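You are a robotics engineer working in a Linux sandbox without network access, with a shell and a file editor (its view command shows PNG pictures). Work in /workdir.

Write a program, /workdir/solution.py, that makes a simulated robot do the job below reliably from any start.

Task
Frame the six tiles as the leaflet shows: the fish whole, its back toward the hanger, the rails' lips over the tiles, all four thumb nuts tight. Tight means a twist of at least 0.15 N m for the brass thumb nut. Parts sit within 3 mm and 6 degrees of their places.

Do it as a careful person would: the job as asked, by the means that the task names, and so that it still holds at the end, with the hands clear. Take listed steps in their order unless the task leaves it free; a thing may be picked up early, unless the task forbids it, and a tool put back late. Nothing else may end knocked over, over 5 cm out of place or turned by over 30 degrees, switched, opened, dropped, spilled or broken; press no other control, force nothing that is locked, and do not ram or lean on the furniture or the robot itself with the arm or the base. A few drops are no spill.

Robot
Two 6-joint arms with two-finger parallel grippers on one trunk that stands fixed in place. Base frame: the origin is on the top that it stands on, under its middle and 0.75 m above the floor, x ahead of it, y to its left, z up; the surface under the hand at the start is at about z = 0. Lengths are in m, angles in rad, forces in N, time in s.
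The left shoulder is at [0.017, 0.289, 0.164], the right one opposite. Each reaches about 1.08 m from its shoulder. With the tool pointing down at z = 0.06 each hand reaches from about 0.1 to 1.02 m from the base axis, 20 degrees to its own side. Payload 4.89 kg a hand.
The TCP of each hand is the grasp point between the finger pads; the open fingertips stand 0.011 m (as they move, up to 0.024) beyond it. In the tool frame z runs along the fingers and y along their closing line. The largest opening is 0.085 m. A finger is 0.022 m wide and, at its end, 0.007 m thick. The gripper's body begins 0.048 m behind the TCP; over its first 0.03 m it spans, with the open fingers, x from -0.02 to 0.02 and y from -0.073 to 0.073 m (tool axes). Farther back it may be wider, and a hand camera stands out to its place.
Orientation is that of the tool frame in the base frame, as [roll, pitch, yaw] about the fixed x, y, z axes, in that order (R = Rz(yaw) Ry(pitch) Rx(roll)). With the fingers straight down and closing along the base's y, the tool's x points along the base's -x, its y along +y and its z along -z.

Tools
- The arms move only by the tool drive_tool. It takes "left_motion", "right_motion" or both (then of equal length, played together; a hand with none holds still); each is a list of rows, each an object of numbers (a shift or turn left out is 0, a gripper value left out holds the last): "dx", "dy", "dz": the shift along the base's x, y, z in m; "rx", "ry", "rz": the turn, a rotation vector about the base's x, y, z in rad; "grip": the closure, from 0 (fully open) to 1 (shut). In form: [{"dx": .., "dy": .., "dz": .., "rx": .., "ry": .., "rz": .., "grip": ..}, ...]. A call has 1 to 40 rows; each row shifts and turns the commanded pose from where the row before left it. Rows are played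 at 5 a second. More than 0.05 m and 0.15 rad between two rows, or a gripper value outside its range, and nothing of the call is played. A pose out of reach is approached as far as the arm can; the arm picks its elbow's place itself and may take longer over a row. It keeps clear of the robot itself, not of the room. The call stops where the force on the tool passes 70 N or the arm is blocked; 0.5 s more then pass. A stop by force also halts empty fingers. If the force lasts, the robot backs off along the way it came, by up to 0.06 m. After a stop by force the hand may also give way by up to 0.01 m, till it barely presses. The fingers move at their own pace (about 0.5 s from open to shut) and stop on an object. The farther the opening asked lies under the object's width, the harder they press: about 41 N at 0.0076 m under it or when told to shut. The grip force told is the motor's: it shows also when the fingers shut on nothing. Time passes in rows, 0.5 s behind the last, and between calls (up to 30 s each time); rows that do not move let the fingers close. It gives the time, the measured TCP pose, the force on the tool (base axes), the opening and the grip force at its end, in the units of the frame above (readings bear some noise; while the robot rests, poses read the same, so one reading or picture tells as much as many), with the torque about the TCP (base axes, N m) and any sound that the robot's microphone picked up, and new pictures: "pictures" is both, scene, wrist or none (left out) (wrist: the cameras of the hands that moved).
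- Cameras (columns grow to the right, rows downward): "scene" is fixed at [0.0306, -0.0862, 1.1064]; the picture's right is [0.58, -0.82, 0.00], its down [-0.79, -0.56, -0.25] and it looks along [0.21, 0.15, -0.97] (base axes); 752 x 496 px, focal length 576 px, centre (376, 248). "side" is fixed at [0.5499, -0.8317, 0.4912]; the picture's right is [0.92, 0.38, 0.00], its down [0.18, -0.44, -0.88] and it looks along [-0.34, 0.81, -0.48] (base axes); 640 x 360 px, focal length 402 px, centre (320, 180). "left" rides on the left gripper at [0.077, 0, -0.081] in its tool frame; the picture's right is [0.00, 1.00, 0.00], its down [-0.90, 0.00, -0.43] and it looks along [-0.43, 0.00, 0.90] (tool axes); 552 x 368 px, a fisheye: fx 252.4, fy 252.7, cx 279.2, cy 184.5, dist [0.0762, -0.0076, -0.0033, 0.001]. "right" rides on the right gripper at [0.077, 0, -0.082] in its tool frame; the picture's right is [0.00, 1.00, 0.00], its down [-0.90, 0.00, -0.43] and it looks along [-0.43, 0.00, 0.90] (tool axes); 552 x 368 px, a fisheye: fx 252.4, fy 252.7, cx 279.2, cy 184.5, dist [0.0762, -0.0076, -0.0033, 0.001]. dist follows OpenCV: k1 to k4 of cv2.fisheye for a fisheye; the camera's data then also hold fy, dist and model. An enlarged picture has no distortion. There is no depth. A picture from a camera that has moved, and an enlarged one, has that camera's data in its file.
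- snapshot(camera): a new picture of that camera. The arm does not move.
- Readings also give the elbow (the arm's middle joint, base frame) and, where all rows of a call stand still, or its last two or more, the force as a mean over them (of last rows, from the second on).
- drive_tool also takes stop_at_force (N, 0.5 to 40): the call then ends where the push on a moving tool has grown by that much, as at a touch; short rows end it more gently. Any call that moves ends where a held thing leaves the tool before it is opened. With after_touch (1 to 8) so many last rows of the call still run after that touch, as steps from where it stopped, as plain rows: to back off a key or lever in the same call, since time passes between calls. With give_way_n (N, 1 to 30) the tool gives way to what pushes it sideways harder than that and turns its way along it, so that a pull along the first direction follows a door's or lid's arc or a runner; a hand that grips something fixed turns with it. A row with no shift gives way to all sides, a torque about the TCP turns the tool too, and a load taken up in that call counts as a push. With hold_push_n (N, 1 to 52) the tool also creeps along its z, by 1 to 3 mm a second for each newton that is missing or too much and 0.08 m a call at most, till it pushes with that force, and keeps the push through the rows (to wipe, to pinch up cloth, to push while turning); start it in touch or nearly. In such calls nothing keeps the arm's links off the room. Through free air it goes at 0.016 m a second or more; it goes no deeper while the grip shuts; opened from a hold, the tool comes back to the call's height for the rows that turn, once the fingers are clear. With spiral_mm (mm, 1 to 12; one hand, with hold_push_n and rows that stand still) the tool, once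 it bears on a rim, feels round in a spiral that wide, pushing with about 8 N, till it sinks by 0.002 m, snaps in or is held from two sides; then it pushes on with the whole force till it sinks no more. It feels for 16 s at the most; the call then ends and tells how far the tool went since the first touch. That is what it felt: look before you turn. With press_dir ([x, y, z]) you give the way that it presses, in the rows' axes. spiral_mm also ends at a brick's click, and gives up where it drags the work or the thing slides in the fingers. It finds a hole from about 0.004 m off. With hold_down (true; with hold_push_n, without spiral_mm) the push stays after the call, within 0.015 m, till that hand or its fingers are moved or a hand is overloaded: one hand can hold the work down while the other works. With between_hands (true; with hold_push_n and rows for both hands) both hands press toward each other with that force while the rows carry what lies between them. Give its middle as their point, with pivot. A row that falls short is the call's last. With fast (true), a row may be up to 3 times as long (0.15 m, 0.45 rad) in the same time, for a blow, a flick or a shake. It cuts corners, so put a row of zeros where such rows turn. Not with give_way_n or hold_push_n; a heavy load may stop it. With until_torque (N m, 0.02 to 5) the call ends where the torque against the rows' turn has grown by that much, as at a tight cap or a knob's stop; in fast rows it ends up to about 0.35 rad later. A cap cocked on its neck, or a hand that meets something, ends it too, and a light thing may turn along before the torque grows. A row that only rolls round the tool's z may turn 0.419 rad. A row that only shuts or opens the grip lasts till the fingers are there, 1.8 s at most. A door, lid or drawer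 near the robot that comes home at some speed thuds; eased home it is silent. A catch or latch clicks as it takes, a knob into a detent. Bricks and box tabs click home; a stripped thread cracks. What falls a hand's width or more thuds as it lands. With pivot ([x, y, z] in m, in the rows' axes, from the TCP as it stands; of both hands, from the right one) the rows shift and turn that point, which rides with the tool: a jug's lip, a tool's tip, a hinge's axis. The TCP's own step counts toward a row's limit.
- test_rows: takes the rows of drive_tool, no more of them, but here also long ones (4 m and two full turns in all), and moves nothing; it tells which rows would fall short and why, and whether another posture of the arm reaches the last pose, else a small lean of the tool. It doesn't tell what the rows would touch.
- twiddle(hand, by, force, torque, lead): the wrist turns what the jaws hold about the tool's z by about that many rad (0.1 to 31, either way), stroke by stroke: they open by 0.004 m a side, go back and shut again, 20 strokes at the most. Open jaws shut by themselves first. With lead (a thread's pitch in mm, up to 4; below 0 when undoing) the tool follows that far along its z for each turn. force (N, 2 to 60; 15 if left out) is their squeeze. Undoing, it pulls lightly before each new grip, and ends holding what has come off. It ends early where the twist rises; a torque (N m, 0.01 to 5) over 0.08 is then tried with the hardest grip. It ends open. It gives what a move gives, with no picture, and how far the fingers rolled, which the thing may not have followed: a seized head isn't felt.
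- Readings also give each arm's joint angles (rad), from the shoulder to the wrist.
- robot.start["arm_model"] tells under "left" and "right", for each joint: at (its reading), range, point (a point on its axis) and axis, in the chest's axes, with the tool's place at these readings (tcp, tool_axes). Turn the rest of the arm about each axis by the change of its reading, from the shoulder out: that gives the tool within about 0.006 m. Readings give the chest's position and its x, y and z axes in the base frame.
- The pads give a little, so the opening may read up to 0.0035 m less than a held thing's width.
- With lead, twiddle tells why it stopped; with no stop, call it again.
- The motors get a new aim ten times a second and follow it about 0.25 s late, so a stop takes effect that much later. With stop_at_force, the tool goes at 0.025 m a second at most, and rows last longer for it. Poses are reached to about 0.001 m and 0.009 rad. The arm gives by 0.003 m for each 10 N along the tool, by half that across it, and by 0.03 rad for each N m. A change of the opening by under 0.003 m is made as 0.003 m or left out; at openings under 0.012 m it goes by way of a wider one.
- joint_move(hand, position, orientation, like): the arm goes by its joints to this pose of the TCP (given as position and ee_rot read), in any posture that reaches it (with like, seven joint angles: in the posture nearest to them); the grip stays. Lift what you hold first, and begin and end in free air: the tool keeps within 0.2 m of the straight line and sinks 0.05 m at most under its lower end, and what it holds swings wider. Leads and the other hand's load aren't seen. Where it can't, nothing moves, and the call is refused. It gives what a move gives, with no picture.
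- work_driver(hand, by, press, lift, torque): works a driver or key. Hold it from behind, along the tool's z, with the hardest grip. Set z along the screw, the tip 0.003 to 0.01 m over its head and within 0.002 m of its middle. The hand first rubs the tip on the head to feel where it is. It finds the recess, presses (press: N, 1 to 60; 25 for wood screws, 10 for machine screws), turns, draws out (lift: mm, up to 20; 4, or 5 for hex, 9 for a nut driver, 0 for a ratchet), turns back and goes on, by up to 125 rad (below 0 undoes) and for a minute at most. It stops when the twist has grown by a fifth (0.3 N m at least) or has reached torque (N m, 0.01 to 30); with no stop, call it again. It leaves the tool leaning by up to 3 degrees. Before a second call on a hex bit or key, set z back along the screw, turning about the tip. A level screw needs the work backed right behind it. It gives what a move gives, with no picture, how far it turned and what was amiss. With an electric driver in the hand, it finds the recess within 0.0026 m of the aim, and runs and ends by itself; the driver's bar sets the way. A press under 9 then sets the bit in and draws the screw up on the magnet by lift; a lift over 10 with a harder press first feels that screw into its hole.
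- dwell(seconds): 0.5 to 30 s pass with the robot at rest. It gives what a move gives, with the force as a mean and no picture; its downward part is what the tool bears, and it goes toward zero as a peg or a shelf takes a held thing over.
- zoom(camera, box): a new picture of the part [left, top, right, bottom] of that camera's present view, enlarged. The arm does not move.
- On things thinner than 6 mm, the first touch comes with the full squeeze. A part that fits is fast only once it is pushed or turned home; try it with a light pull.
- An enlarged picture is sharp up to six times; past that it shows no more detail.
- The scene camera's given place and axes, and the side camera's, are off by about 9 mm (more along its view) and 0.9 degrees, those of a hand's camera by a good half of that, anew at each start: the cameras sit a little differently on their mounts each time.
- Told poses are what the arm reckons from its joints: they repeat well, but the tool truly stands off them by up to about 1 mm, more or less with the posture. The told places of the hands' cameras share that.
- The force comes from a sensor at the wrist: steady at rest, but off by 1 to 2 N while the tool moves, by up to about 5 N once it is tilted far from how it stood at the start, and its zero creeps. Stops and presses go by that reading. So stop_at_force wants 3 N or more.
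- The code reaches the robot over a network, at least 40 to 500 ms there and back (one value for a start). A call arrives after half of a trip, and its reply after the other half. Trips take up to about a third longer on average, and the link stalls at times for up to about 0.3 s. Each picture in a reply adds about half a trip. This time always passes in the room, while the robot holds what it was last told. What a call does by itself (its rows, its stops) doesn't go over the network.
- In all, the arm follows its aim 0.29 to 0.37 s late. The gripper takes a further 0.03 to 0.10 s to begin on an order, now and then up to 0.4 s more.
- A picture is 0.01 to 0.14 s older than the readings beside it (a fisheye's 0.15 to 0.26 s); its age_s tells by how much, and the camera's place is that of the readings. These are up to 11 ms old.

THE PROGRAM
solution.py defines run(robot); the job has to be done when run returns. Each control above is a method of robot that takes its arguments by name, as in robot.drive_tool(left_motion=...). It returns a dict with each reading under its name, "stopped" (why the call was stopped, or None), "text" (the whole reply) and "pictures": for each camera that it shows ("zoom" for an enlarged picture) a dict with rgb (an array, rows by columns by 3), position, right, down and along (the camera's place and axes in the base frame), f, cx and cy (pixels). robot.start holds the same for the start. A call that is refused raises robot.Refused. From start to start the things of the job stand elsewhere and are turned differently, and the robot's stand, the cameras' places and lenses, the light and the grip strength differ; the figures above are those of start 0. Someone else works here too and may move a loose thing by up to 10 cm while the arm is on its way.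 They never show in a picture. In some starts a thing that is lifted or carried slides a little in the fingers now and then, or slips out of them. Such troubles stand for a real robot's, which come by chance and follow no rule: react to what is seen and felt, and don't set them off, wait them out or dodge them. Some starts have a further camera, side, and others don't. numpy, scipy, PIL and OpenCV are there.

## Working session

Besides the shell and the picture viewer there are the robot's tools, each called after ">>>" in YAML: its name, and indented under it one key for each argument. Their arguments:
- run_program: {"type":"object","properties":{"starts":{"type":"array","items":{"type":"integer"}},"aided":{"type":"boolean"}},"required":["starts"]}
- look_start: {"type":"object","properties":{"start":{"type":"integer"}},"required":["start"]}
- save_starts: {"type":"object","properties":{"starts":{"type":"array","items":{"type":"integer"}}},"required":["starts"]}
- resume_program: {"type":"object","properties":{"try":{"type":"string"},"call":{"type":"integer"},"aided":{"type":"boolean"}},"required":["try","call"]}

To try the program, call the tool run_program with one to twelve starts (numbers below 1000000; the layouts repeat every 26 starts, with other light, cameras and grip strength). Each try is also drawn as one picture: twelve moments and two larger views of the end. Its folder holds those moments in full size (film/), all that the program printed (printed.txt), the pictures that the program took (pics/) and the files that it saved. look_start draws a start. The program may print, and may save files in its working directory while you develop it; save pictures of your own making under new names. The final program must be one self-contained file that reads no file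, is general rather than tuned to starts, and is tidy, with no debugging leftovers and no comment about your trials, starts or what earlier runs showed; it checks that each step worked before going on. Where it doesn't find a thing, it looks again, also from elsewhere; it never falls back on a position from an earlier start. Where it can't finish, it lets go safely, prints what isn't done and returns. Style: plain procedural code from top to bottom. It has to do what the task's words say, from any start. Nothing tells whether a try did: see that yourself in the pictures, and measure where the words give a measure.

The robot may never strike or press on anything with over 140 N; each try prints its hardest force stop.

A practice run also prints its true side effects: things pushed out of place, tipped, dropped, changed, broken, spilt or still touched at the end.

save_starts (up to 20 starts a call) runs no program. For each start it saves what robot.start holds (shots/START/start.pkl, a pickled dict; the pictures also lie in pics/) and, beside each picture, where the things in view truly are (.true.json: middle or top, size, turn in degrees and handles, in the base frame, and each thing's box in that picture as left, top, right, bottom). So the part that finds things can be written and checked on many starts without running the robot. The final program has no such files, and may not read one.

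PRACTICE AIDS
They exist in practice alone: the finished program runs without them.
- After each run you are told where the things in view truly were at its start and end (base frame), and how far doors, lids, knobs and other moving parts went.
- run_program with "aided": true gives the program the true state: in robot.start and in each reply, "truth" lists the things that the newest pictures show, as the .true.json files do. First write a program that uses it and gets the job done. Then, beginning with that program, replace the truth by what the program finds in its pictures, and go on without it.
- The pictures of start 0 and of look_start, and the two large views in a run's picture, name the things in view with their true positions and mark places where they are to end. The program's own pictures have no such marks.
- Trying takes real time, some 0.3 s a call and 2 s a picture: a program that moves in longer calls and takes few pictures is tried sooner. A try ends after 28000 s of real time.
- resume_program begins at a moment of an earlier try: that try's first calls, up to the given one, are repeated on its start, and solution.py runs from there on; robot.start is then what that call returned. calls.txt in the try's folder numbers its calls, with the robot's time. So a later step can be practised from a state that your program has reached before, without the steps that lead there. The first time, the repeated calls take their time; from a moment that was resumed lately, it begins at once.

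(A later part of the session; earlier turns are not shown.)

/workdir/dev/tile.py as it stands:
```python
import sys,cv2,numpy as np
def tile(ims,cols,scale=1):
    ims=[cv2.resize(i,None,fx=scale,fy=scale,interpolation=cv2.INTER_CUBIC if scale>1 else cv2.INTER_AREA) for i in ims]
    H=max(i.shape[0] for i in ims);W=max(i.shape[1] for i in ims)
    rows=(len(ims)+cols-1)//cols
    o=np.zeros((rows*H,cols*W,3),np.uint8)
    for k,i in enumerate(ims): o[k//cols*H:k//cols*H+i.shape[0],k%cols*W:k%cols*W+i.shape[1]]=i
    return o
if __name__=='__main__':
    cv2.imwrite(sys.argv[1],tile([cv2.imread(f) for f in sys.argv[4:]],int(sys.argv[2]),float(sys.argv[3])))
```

```bash
cd /workdir && cat src/50_plan.py dev/build.sh dev/head.py; cat tmp/x1.py; cat tmp/cal.py
```

```text
# ---------------------------------------------------------------- keeping clear
# Arms, pole and loads are stood in for by balls: rows of (x, y, z, radius).

def other(hand):
    return HANDS[1 - HANDS.index(hand)]


def chain(a, b, radius, count):
    """Balls along the line from a to b, which may hold many lines."""
    centres = a[..., None, :] + np.linspace(0, 1, count)[:, None] * (b - a)[..., None, :]
    return np.concatenate([centres, np.full((*centres.shape[:-1], 1), radius)], axis=-1)


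def polar_of(hand, spots):
    """Spots as (the arm's heading, distance from its base, z, wrist angle)."""
    offset = spots[..., :2] - ARM_BASE[hand]
    distance = np.maximum(np.linalg.norm(offset, axis=-1), WRIST_ASIDE + MM)
    heading = wrapped(np.arctan2(offset[..., 1], offset[..., 0]) - INWARD[hand] * np.arcsin(WRIST_ASIDE / distance))
    return np.stack([heading, distance, spots[..., 2], spots[..., 3] - heading], axis=-1)


def spots_from_polar(hand, polar):
    heading, distance, z, wrist = np.moveaxis(np.asarray(polar, float), -1, 0)
    bearing = heading + INWARD[hand] * np.arcsin(WRIST_ASIDE / distance)
    x, y = ARM_BASE[hand]
    return np.stack([x + distance * np.cos(bearing), y + distance * np.sin(bearing), z, wrist + heading], axis=-1)


def within_reach(hand, spots):
    heading, distance, z, wrist = polar_of(hand, spots).T
    nearest = np.interp(z, [0.03, 0.1, 0.2], [0.253, 0.228, 0.22])
    return bool(((abs(heading) < 2.9) & (abs(wrist) < WRIST_RANGE) & (distance > nearest) & (distance < 0.87)).all())


def arm_balls(hand, spots):
    """For each spot the balls of the arm's trunk end (base to elbow) and of its wrist end."""
    heading, distance, z, _ = polar_of(hand, spots).T
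    ahead = np.stack([np.cos(heading), np.sin(heading), 0 * z], axis=1)
    aside = INWARD[hand] * np.stack([-np.sin(heading), np.cos(heading), 0 * z], axis=1)
    up = np.array([0, 0, 1.0])
    out, rise = np.sqrt(distance ** 2 - WRIST_ASIDE ** 2) - 0.1, z + 0.242 - 0.164
    span = np.hypot(out, rise)
    lean = np.arctan2(out, rise) - np.arccos(np.clip((0.425 ** 2 + span ** 2 - 0.392 ** 2) / (0.85 * span), -1, 1))
    hub = np.array([*ARM_BASE[hand], 0.164]) + 0 * ahead
    elbow = hub + 0.425 * (np.sin(lean)[:, None] * ahead + np.cos(lean)[:, None] * up)
    wrist = hub + out[:, None] * ahead + rise[:, None] * up
    trunk_end = [chain(hub - 0.15 * up, hub - 0.13 * up, 0.074, 2), chain(hub - 0.09 * up, hub + 0.015 * up, 0.062, 4),
                 chain(hub + 0.05 * aside, hub + 0.155 * aside, 0.063, 4),
                 chain(hub + 0.138 * aside, elbow + 0.138 * aside, 0.055, 11),
                 chain(elbow + 0.01 * aside, elbow + 0.15 * aside, 0.06, 4)]
    wrist_end = [chain(elbow + 0.007 * aside, wrist + 0.007 * aside, 0.043, 12),
                 chain(wrist - 0.015 * aside, wrist + 0.134 * aside, 0.043, 5),
                 chain(wrist + 0.134 * aside - 0.025 * ahead, wrist + 0.134 * aside + 0.1 * ahead, 0.043, 5)]
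    return np.concatenate(trunk_end, axis=1), np.concatenate(wrist_end, axis=1)


def hand_balls(spots, gap, load=None):
    """For each spot the balls of the gripper, its camera and the load: a shape and its pose in the hand."""
    half, tip = gap / MM / 2, -fingertip_drop(gap) / MM
    balls = [(0, 0, z, 42) for z in (90, 120, 150, 180, 210, 240, 270)]
    balls += [(-80, 0, 97, 22), (-84, 0, 117, 22), (-55, 0, 120, 14), (49, 0, 85, 19), (49, 0, 115, 19)]
    for side in (-1, 1):
        balls += [(0, side * (half + 3), tip + 9, 12), (0, side * (half + 9), tip + 30, 15),
                  (0, side * (half * 0.8 + 22), 28, 18), (0, side * (half * 0.3 + 42), 60, 21)]
    balls = np.array(balls, float) * MM
    if load is not None:
        low, high = load[0]["outline"]
        radius = (high[1] - low[1]) / 2
        inset = np.array([radius, radius, (high[2] - low[2]) / 2])
        line = chain(low + inset, high - inset, 1.15 * radius, 1 + int((high[0] - low[0]) / 0.022))
        balls = np.vstack([balls, np.c_[moved(load[1], line[:, :3]), line[:, 3]]])
    cos, sin = np.cos(spots[:, 3:]), np.sin(spots[:, 3:])
    x, y, z, radius = balls.T
    return np.stack([spots[:, :1] + cos * x - sin * y, spots[:, 1:2] + sin * x + cos * y, spots[:, 2:3] + z,
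                     radius + 0 * cos], axis=-1)


def whole_arm(hand, spot):
    return np.concatenate([*arm_balls(hand, spot[None]), hand_balls(spot[None], FULL_GAP)], axis=1)[0]


def between(balls, others):
    """The least gap between two sets of balls."""
    balls = balls.reshape(-1, 4)
    return float((cdist(balls[:, :3], others[:, :3]) - balls[:, 3:] - others[:, 3]).min())


def from_leaflet(balls):
    """The least gap to the leaflet's stand, a wedge under the sloping sheet, and to the wall behind it."""
    balls = balls.reshape(-1, 4)
    x, y, z = moved(inv(cell["leaflet"]), balls[:, :3]).T
    width, depth, height = LEAFLET
    beyond = np.stack([np.abs(x) - width / 2, (z * depth - y * height) / np.hypot(depth, height)])
    beyond[1] = np.maximum(beyond[1], z - height)
    wedge = np.linalg.norm(np.maximum(beyond, 0), axis=0) + np.minimum(beyond.max(axis=0), 0)
    wall = cell["leaflet"][0, 3] + depth - balls[:, 0]
    return float((np.minimum(wedge, wall) - balls[:, 3]).min())


def clearance(hand, spots, gap, load=None, idle=None):
    """How far the arm keeps from the room, the robot itself and the idle arm at its spot; below 0 if it can't."""
    spots = np.atleast_2d(spots)
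    if not within_reach(hand, spots):
        return -1.0
    trunk_end, wrist_end = arm_balls(hand, spots)
    gripper = hand_balls(spots, gap, load)
    arm = np.concatenate([trunk_end, wrist_end, gripper], axis=1)
    own = np.linalg.norm(gripper[:, :, None, :3] - trunk_end[:, None, :, :3], axis=-1)
    gaps = [(own - gripper[:, :, None, 3] - trunk_end[:, None, :, 3]).min(), between(arm, POLE), from_leaflet(arm),
            between(arm, whole_arm(other(hand), idle) if idle is not None else arm_post(other(hand)))]
    return float(min(gaps))


def arm_post(hand):
    """The balls of an arm that stay where they are however it turns."""
    return arm_balls(hand, np.array([[0.4, 0, 0.2, 0]]))[0][0, :6]


def leg(hand, start, end, swung):
    """Closely spaced spots from start to end, in a straight line or swung round the arm's base."""
    a, b = (polar_of(hand, start), polar_of(hand, end)) if swung else (start, end)
    length = np.linalg.norm((b - a)[:3] * ([max(a[1], b[1]), 1, 1] if swung else 1))
    count = int(np.ceil(max(length / 0.04, abs(end[3] - start[3]) / 0.13, 1)))
    line = a + np.linspace(0, 1, count + 1)[1:, None] * (b - a)
    return spots_from_polar(hand, line) if swung else line


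def find_path(hand, start, goal, gap, load=None, idle=None):
    """Spots that lead from start to goal with room to spare, or None."""
    room = min(clearance(hand, start, gap, load, idle), clearance(hand, goal, gap, load, idle))
    if room < 0:
        return None
    generator = np.random.default_rng(0)
    routes = [[goal], [goal]]
    for _ in range(150):
        shares = np.sort(generator.uniform(-0.2, 1.2, generator.integers(1, 3)))
        vias = []
        for share in shares:
            via = start + np.clip(share, 0, 1) * (goal - start)
            via[:2] += generator.normal(0, 0.09, 2)
            via[2] += generator.choice([0, 0, 0.04, 0.12] if load is None else [0, 0, 0, 0.04])
            via[3] = start[3] + np.clip(share + generator.normal(0, 0.5), 0, 1) * (goal[3] - start[3])
            vias.append(via)
        routes.append(vias + [goal])
    routes.sort(key=lambda route: np.linalg.norm(np.diff([start, *route], axis=0) * [1, 1, 3, 0.2], axis=1).sum())
    for need in (min(0.02, 0.8 * room), min(0.006, 0.5 * room)):
        for number, route in enumerate(routes):
            path = np.vstack([leg(hand, a, b, number % 2) for a, b in zip([start, *route], route)])
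            if clearance(hand, path[::3], gap, load, idle) >= need and clearance(hand, path, gap, load, idle) >= need:
                return path
    return None


def robot_agrees(hand, spots):
    """Whether the robot itself finds all these spots, one after the other, in reach."""
    keep = np.unique(np.linspace(0, len(spots) - 1, min(len(spots), 38)).round().astype(int))
    steps = np.diff([spot_of(hand), *np.asarray(spots)[keep]], axis=0)
    return "fall short" not in call("test_rows", **{hand + "_motion": [row_of(step) for step in steps]})["text"]


def travel(hand, goal, load=None, gap=None):
    """Takes the hand to the goal by a clear path, and tells whether it got there."""
    start = spot_of(hand)
    lifted = np.array([*start[:2], max(start[2], min(goal[2], TRAVEL_HEIGHT)), start[3]])
    path = find_path(hand, lifted, goal, max(gap or 0, gap_of(hand)), load, spot_of(other(hand)))
    if path is None:
        return False
    move(hand, lifted, *path, gap=gap)
    return bool(np.abs((spot_of(hand) - goal) * [1, 1, 1, 0.2]).max() < 0.006)


def parking_spots(hand):
    """Spots where an idle arm may wait, turned outward by these angles, the handiest first."""
    return [spots_from_polar(hand, [-INWARD[hand] * np.radians(angle), distance, PARKING_HEIGHT, 0])
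            for angle, distance in ((65, 0.36), (100, 0.36), (30, 0.33), (130, 0.33), (160, 0.3), (-160, 0.27))]


def make_room(hand, spots, gap, load=None):
    """Parks the other arm where it leaves this one room at all these spots, and tells whether that worked."""
    idle = other(hand)
    enough = min(0.04, clearance(hand, spots, gap, load) - 0.002)
    places = [spot_of(idle)] + parking_spots(idle)
    rooms = [min(clearance(hand, spots, gap, load, place), enough) for place in places]
    for number in np.argsort(-np.round(rooms, 3), kind="stable"):
        if rooms[number] < 0.002:
            break
        if number == 0 and np.allclose(spot_of(idle), places[0], atol=0.01):
            return True
        if travel(idle, places[number]):
            return True
        if travel(hand, parking_spots(hand)[0]) and travel(idle, places[number]):
            return True
    return False


def windings(hand, pose):
    """The spots for this pose of the hand, one for each way the wrist can be wound."""
    spots = [np.array([*pose[:3, 3], yaw_of(pose) + turns * 2 * np.pi]) for turns in (-1, 0, 1)]
    return [spot for spot in spots if within_reach(hand, spot[None])]


def at_height(spot, z):
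    return np.array([spot[0], spot[1], z, spot[3]])
#!/bin/bash
# usage: build.sh [extra files...]
cd /workdir; (for f in src/*.py "$@"; do cat $f; echo; done) | python3 -c "
import sys,re
t=sys.stdin.read()
t=re.sub(r'\n+(# -{20,})',r'\n\n\n\1',t).rstrip()+'\n'
open('solution.py','w').write(t)"
python3 -m py_compile solution.py
import glob,pickle,sys
for f in sorted(glob.glob('/workdir/src/*.py')): exec(compile(open(f).read(),f,'exec'))
sys.path.insert(0,'/workdir/dev')
from tile import tile as montage
def ortho(view,pose,z,x0,x1,y0,y1,res):
    xs=np.arange(x0,x1,res)+res/2; ys=np.arange(y1,y0,-res)-res/2
    X,Y=np.meshgrid(xs,ys); P=np.stack([X,Y,0*X+z],-1)
    return sample(view['rgb'],project(view,moved(pose,P)))
def overlay(view,shape,pose,k=1,img=None,col=(255,0,0)):
    im=cv2.resize(view['rgb'],None,fx=k,fy=k,interpolation=cv2.INTER_CUBIC) if img is None else img
    p,d,r=edge_samples(view,shape,pose)
    for u in project(view,moved(pose,p)): cv2.circle(im,tuple(int(a) for a in np.round(((u+.5)*k-.5)*16)),10,col,-1,cv2.LINE_AA,4)
    return im
def save(name,ims,cols=3,k=1): cv2.imwrite('/workdir/tmp/'+name+'.png',montage(ims,cols,k)[...,::-1])
import pickle,re
def run(robot):
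    begin(robot); A=np.array; D={}
    move('left',A([.35,.45,.33,0])); move('right',A([.35,-.3,.25,0]))
    move('right',A([.33,-.04,.055,0])); settle('right',A([.33,-.04,.055,0]))
    B=pose_at(.2999,-.0163,0,np.radians(-87.6))
    D['rib1']=look('right',moved(B,[[15,-52,14],[35,-30,14]]*np.array(MM)))
    D['rib2']=look('right',moved(B,[[15,-10,14],[35,10,14]]*np.array(MM)))
    D['rib3']=look('right',moved(B,[[55,-10,14],[80,10,14]]*np.array(MM)))
    D['g1']=look('right'); set_gap('right',.048); D['g2']=look('right'); set_gap('right',.026); D['g3']=look('right')
    move('right',A([.36,-.36,.08,0]))
    for i,(yaw,g) in enumerate(((22,.06),(112,.06),(112,.035))):
        move('right',A([.36,-.36,.06,np.radians(yaw)]),gap=g)
        D['s%d'%i]=look('side',A([[.36,-.36,.02],[.36,-.36,.21]])); D['s%d'%i]['hand']=hand_pose('right')
    move('right',A([.25,-.05,.12,0]),A([.17,0,.20,2.6]),gap=.085); D['p1']=look('right')
    move('right',A([.08,-.14,.12,1.6])); D['p2']=look('right')
    move('right',A([.25,-.05,.12,0]),gap=.06)
    for yaw in (0,1.57,3.14):
      for z in (.03,.06,.1,.16,.25):
        out=[]
        for d in ((1,0),(.7,-.7),(0,-1)):
            s=spot_of('right'); a=A([d[0]*.22,d[1]*.22,z,yaw]); b=A([0,0,z,yaw])
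            t=robot.test_rows(right_motion=[row_of(a-s),row_of(b-a)])['text']
            m=re.search(r'row (\d): (.*?); short by ([\d.]+)',t); out.append((m.group(1),m.group(2)[-14:],m.group(3)) if m else t)
        print(yaw,z,out)
    for z in (.03,.1):
      for yaw in (0,1.57):
        out=[]
        for an in (-30,0,30,60,90,110):
            d=A([np.cos(np.radians(an)),np.sin(np.radians(an))])
            s=spot_of('right'); a=A([*(A([.06,-.42])+d*.33),z,yaw]); b=A([.06,-.42,z,yaw]); m0=A([.3,-.3,z,yaw])
            t=robot.test_rows(right_motion=[row_of(m0-s),row_of(a-m0),row_of(b-a)])['text']
            m=re.search(r'row (\d): (.*?); short by ([\d.]+)',t); out.append((m.group(1),m.group(2)[-10:],m.group(3)) if m else t)
        print('base',yaw,z,out)
    pickle.dump(D,open('D.pkl','wb'))
exec(open('dev/head.py').read())
D=pickle.load(open('runs/006_start17/D.pkl','rb'))
def board(hx=98,hy=72.5,zt=12,sx=87,sy=61.5,st=37,rr=3,rx=25.5,zr=1.5,rt=2,ch=1.5):
    A=lambda *a:np.array(a)*MM
    c=[A(hx,hy,zt),A(-hx,hy,zt),A(-hx,-hy,zt),A(hx,-hy,zt)]
    studs=[(i*sx*MM,j*sy*MM) for i in(-1,1) for j in(-1,1)]
    return dict(lines=[(c[i],c[(i+1)%4]) for i in range(4)],ribs=[(A(-70,0,zt+zr),A(70,0,zt+zr))]+[(A(s*rx,-45,zt+zr),A(s*rx,45,zt+zr)) for s in(-1,1)],
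      posts=[(x,y,rr*MM,zt*MM,(st-ch)*MM) for x,y in studs],rings=[(x,y,st*MM,rt*MM,10) for x,y in studs],boxes=[],outline=[(.098,.0725)])
if __name__=='__main__':
  B=pose_at(0.301,-0.0154,0,np.radians(-88))
  sh=board()
  V=[make_view(d['zoom'][0],np.eye(4)) for d in D[:9]]
  # per-view fits, then joint
  Ps=[]
  for v in V:
    p,s=fit_pose([v],sh,B,[.01,.01,.01,.02,.02,.03],0.01,0.03)
    print(np.round(p[:3,3]*1000,2),np.round(Rotation.from_matrix(inv(B)[:3,:3]@p[:3,:3]).as_rotvec()*1000,1),round(s,2)); Ps.append(p)
  from scipy.optimize import least_squares
  pts=np.array([[i*.087,j*.06,.02] for i in(-1,1) for j in(-1,1)])
  f=lambda x:np.concatenate([(moved(v['pose']@small_move(x[:6])@inv(v['pose'])@p,pts)-moved(B@pose_at(x[6],x[7],0,x[8]),pts)).ravel() for v,p in zip(V,Ps)])
  r=least_squares(f,np.zeros(9),loss='soft_l1',f_scale=.001); print(np.round(r.x*1000,2),np.abs(r.fun).mean()*1000)
  C=small_move(r.x[:6]); B=B@pose_at(r.x[6],r.x[7],0,r.x[8])
  V=[make_view(d['zoom'][0],C) for d in D[:9]]
  x,s=fit_edges(V,sh,lambda x,v:v['pose']@inv(small_move(x[:6]))@inv(v['pose'])@B@pose_at(x[6],x[7],x[9],x[8]),[.005]*3+[.01]*3+[.005,.005,.02,1e-6])
  print(np.round(x*1000,2),s); C=C@small_move(x[:6]); B=B@pose_at(x[6],x[7],0,x[8])
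  V=[make_view(d['zoom'][0],C) for d in D[:9]]
  for v in V:
    p,s=fit_pose([v],sh,B,[.01,.01,.01,.02,.02,.03]); q=inv(B)@p
    print(np.round(q[:3,3]*1000,2),np.round(Rotation.from_matrix(q[:3,:3]).as_rotvec()*1000,1),round(s,2))
  pickle.dump((C,B),open('tmp/CB.pkl','wb'))
  cv2.imwrite('tmp/a.png',tile([overlay(V[3],sh,B,2)[250:850]]+[overlay(make_view(D[i]['zoom'][0],C),sh,B,1) for i in(9,)],2)[...,::-1])
```

View /workdir/start0/pics/000_scene.png

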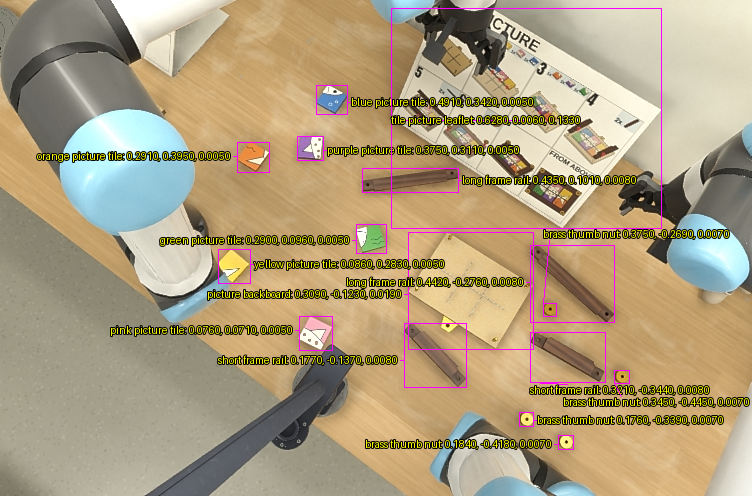

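View /workdir/tmp/m0.png

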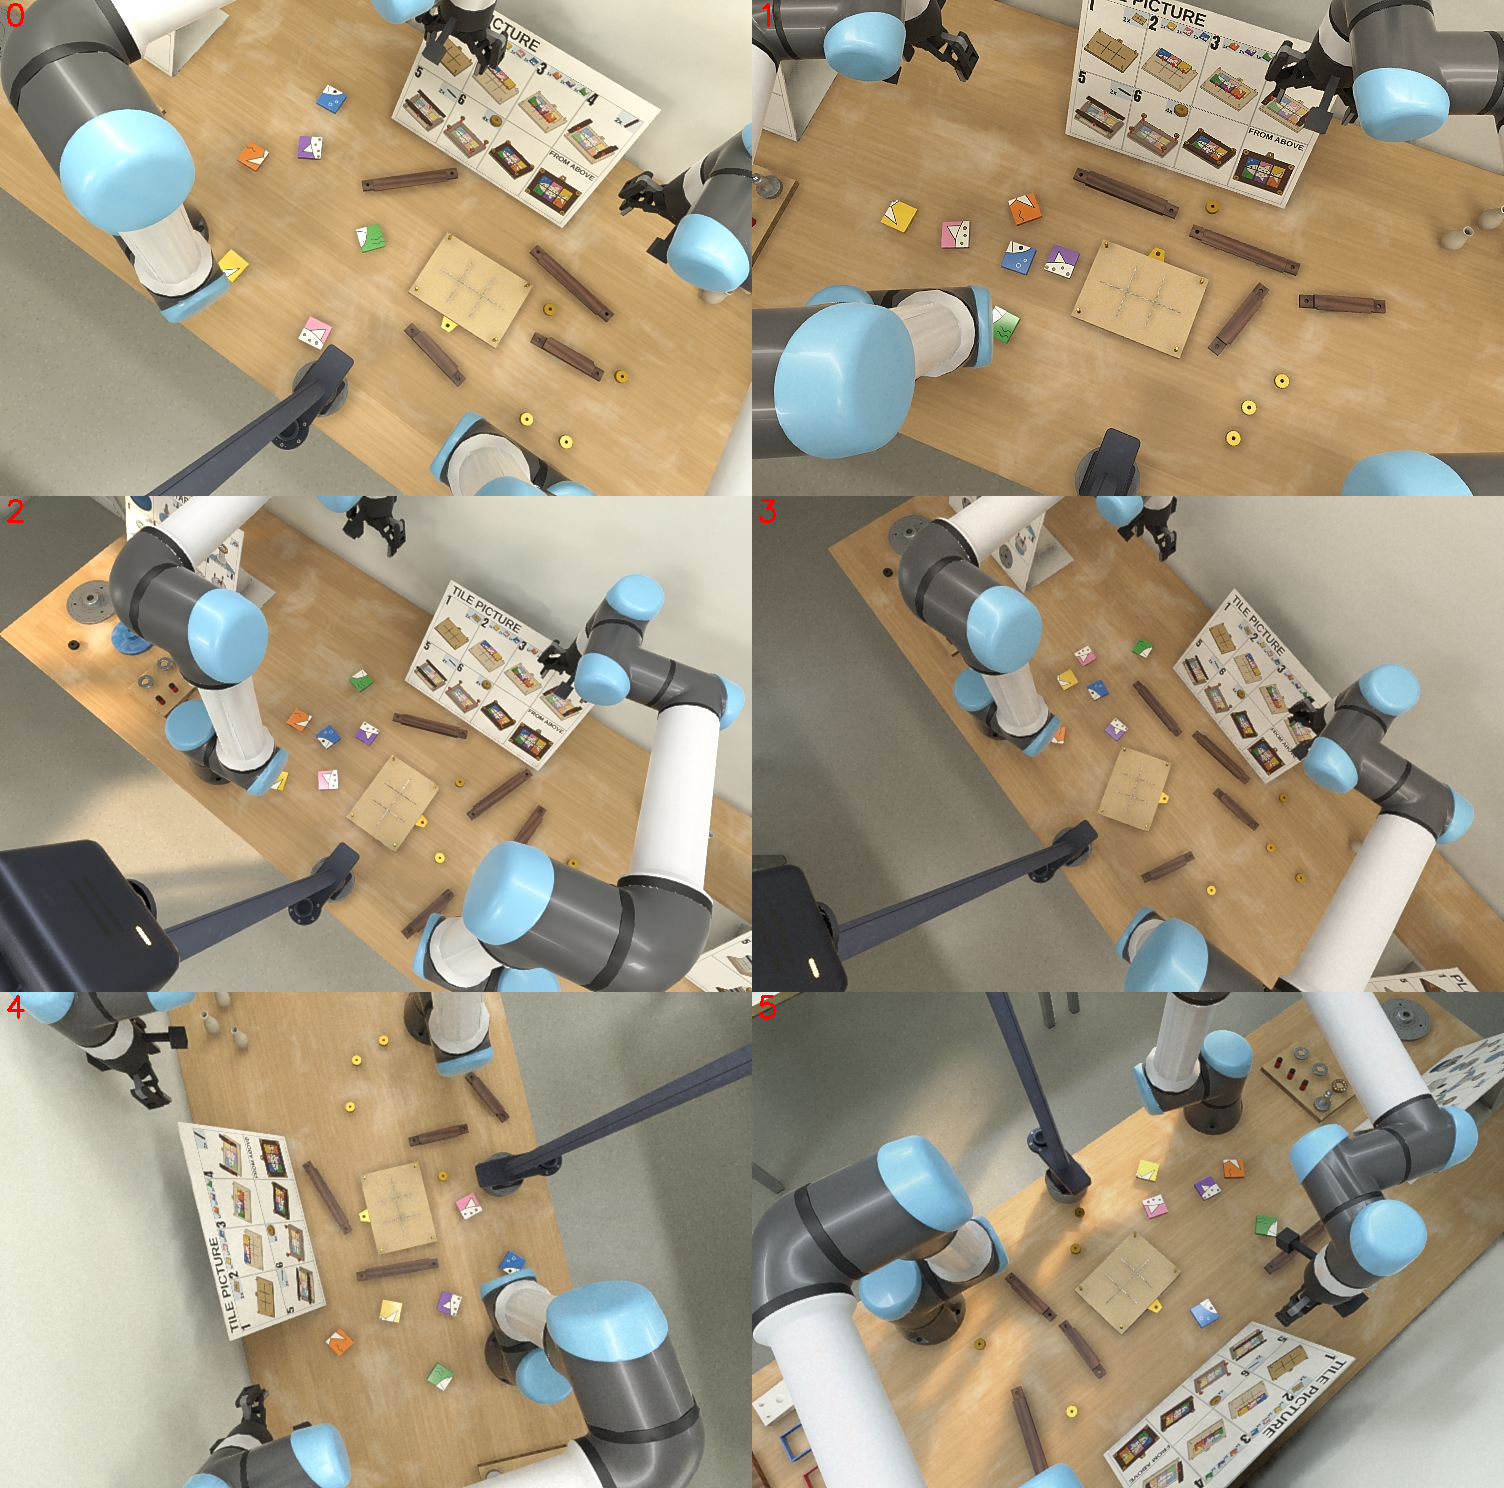

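```bash
cd /workdir && ls shots/0 shots/0/pics; python3 -c "
import json,glob
t=json.load(open(glob.glob('shots/0/pics/*scene*.true.json')[0]))
print(type(t))
print(json.dumps(t)[:3000])
"; cat tmp/v.py; cat dev/tile.py
```

```text
shots/0:
pics
start.pkl

shots/0/pics:
000_left.json
000_left.png
000_left.true.json
000_right.json
000_right.png
000_right.true.json
000_scene.json
000_scene.png
000_scene.true.json
000_side.json
000_side.png
000_side.true.json
<class 'dict'>
{"time_s": 0.0, "things": [{"name": "picture backboard", "centre": [0.309, -0.123, 0.019], "size": [0.196, 0.167, 0.037], "yaw": 92.0, "tilt": 0, "foot_top_z": [0.0, 0.037], "box": [408, 232, 533, 349]}, {"name": "blue picture tile", "centre": [0.491, 0.342, 0.005], "size": [0.048, 0.048, 0.01], "yaw": 95.0, "tilt": 0, "foot_top_z": [0.0, 0.01], "box": [316, 85, 347, 114]}, {"name": "pink picture tile", "centre": [0.076, 0.071, 0.005], "size": [0.048, 0.048, 0.01], "yaw": -81.0, "tilt": 0, "foot_top_z": [0.0, 0.01], "box": [299, 316, 332, 350]}, {"name": "yellow picture tile", "centre": [0.086, 0.283, 0.005], "size": [0.048, 0.048, 0.01], "yaw": -94.0, "tilt": 0, "foot_top_z": [0.0, 0.01], "box": [218, 249, 250, 283]}, {"name": "green picture tile", "centre": [0.29, 0.096, 0.005], "size": [0.048, 0.048, 0.01], "yaw": 52.0, "tilt": 0, "foot_top_z": [0.0, 0.01], "box": [356, 224, 386, 253]}, {"name": "purple picture tile", "centre": [0.375, 0.311, 0.005], "size": [0.048, 0.048, 0.01], "yaw": -148.0, "tilt": 0, "foot_top_z": [0.0, 0.01], "box": [297, 136, 323, 160]}, {"name": "orange picture tile", "centre": [0.291, 0.395, 0.005], "size": [0.048, 0.048, 0.01], "yaw": -176.0, "tilt": 0, "foot_top_z": [0.0, 0.01], "box": [237, 142, 269, 172]}, {"name": "short frame rail", "centre": [0.177, -0.137, 0.008], "size":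 [0.145, 0.026, 0.015], "yaw": -101.0, "tilt": 0, "foot_top_z": [0.0, 0.015], "box": [404, 323, 466, 387]}, {"name": "long frame rail", "centre": [0.435, 0.101, 0.008], "size": [0.196, 0.026, 0.015], "yaw": 134.0, "tilt": 0, "foot_top_z": [0.0, 0.015], "box": [362, 168, 458, 192]}, {"name": "short frame rail", "centre": [0.321, -0.344, 0.008], "size": [0.145, 0.026, 0.015], "yaw": -85.0, "tilt": 0, "foot_top_z": [0.0, 0.015], "box": [530, 332, 605, 382]}, {"name": "long frame rail", "centre": [0.442, -0.276, 0.008], "size": [0.196, 0.026, 0.015], "yaw": 81.0, "tilt": 0, "foot_top_z": [0.0, 0.015], "box": [530, 245, 614, 322]}, {"name": "brass thumb nut", "centre": [0.375, -0.269, 0.007], "size": [0.024, 0.024, 0.014], "yaw": -59.0, "tilt": 0, "foot_top_z": [0.0, 0.014], "box": [543, 303, 556, 316]}, {"name": "brass thumb nut", "centre": [0.176, -0.339, 0.007], "size": [0.024, 0.024, 0.014], "yaw": -29.0, "tilt": 0, "foot_top_z": [0.0, 0.014], "box": [519, 412, 533, 426]}, {"name": "brass thumb nut", "centre": [0.184, -0.418, 0.007], "size": [0.024, 0.024, 0.014], "yaw": 28.0, "tilt": 0, "foot_top_z": [0.0, 0.014], "box": [558, 435, 573, 449]}, {"name": "brass thumb nut", "centre": [0.345, -0.445, 0.007], "size": [0.024, 0.024, 0.014], "yaw": -2.0, "tilt": 0, "foot_top_z": [0.0, 0.014], "box": [614, 370, 629, 383]}, {"name": "tile picture leaflet", "centre": [0.628, 0.006, 0.133], "size": [0.42, 0.193, 0.265], "yaw": -90.0, "tilt": 0, "foot_top_z": [0.0, 0.265], "box": [391, 8, 661, 228]}]}
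exec(open('dev/head.py').read())
D=pickle.load(open('runs/007_start17/D.pkl','rb'))
C,B=pickle.load(open('tmp/CB3.pkl','rb'))
def balls(v,bs,im,col):
    for b in bs:
        u=project(v,b[None,:3])[0]; r=b[3]*v['f'][0]/np.linalg.norm(b[:3]-v['pose'][:3,3])
        cv2.circle(im,tuple(int(a) for a in u),int(r),col,1,cv2.LINE_AA)
ims=[]
v=D['p2']; v['pose']=v['pose']@C; im=v['rgb'].copy(); balls(v,POLE[:10],im,(255,0,0)); ims.append(im)
S=pickle.load(open('shots/0/start.pkl','rb'))
class R: start=S
begin(R)
for c in ('side','scene'):
    v=cell['lens'][c]; im=v['rgb'].copy(); balls(v,POLE,im,(255,0,0))
    for h in HANDS: balls(v,whole_arm(h,spot_of(h)),im,(0,255,0))
    L=pose_at(.628-.0965,.006,0,-np.pi/2); q=project(v,moved(L,[[-.21,0,0],[.21,0,0],[.21,.193,.265],[-.21,.193,.265]]))
    cv2.polylines(im,[q.astype(np.int32)],True,(0,0,255)); ims.append(im)
v=D['s0']; im=v['rgb'].copy(); H=v['hand']; balls(v,hand_balls(np.array([[*H[:3,3],yaw_of(H)]]),.06)[0],im,(255,0,0)); ims.append(im)
save('a',ims,2,1)
import sys,cv2,numpy as np
def tile(ims,cols,scale=1):
    ims=[cv2.resize(i,None,fx=scale,fy=scale,interpolation=cv2.INTER_CUBIC if scale>1 else cv2.INTER_AREA) for i in ims]
    H=max(i.shape[0] for i in ims);W=max(i.shape[1] for i in ims)
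    rows=(len(ims)+cols-1)//cols
    o=np.zeros((rows*H,cols*W,3),np.uint8)
    for k,i in enumerate(ims): o[k//cols*H:k//cols*H+i.shape[0],k%cols*W:k%cols*W+i.shape[1]]=i
    return o
if __name__=='__main__':
    cv2.imwrite(sys.argv[1],tile([cv2.imread(f) for f in sys.argv[4:]],int(sys.argv[2]),float(sys.argv[3])))
```

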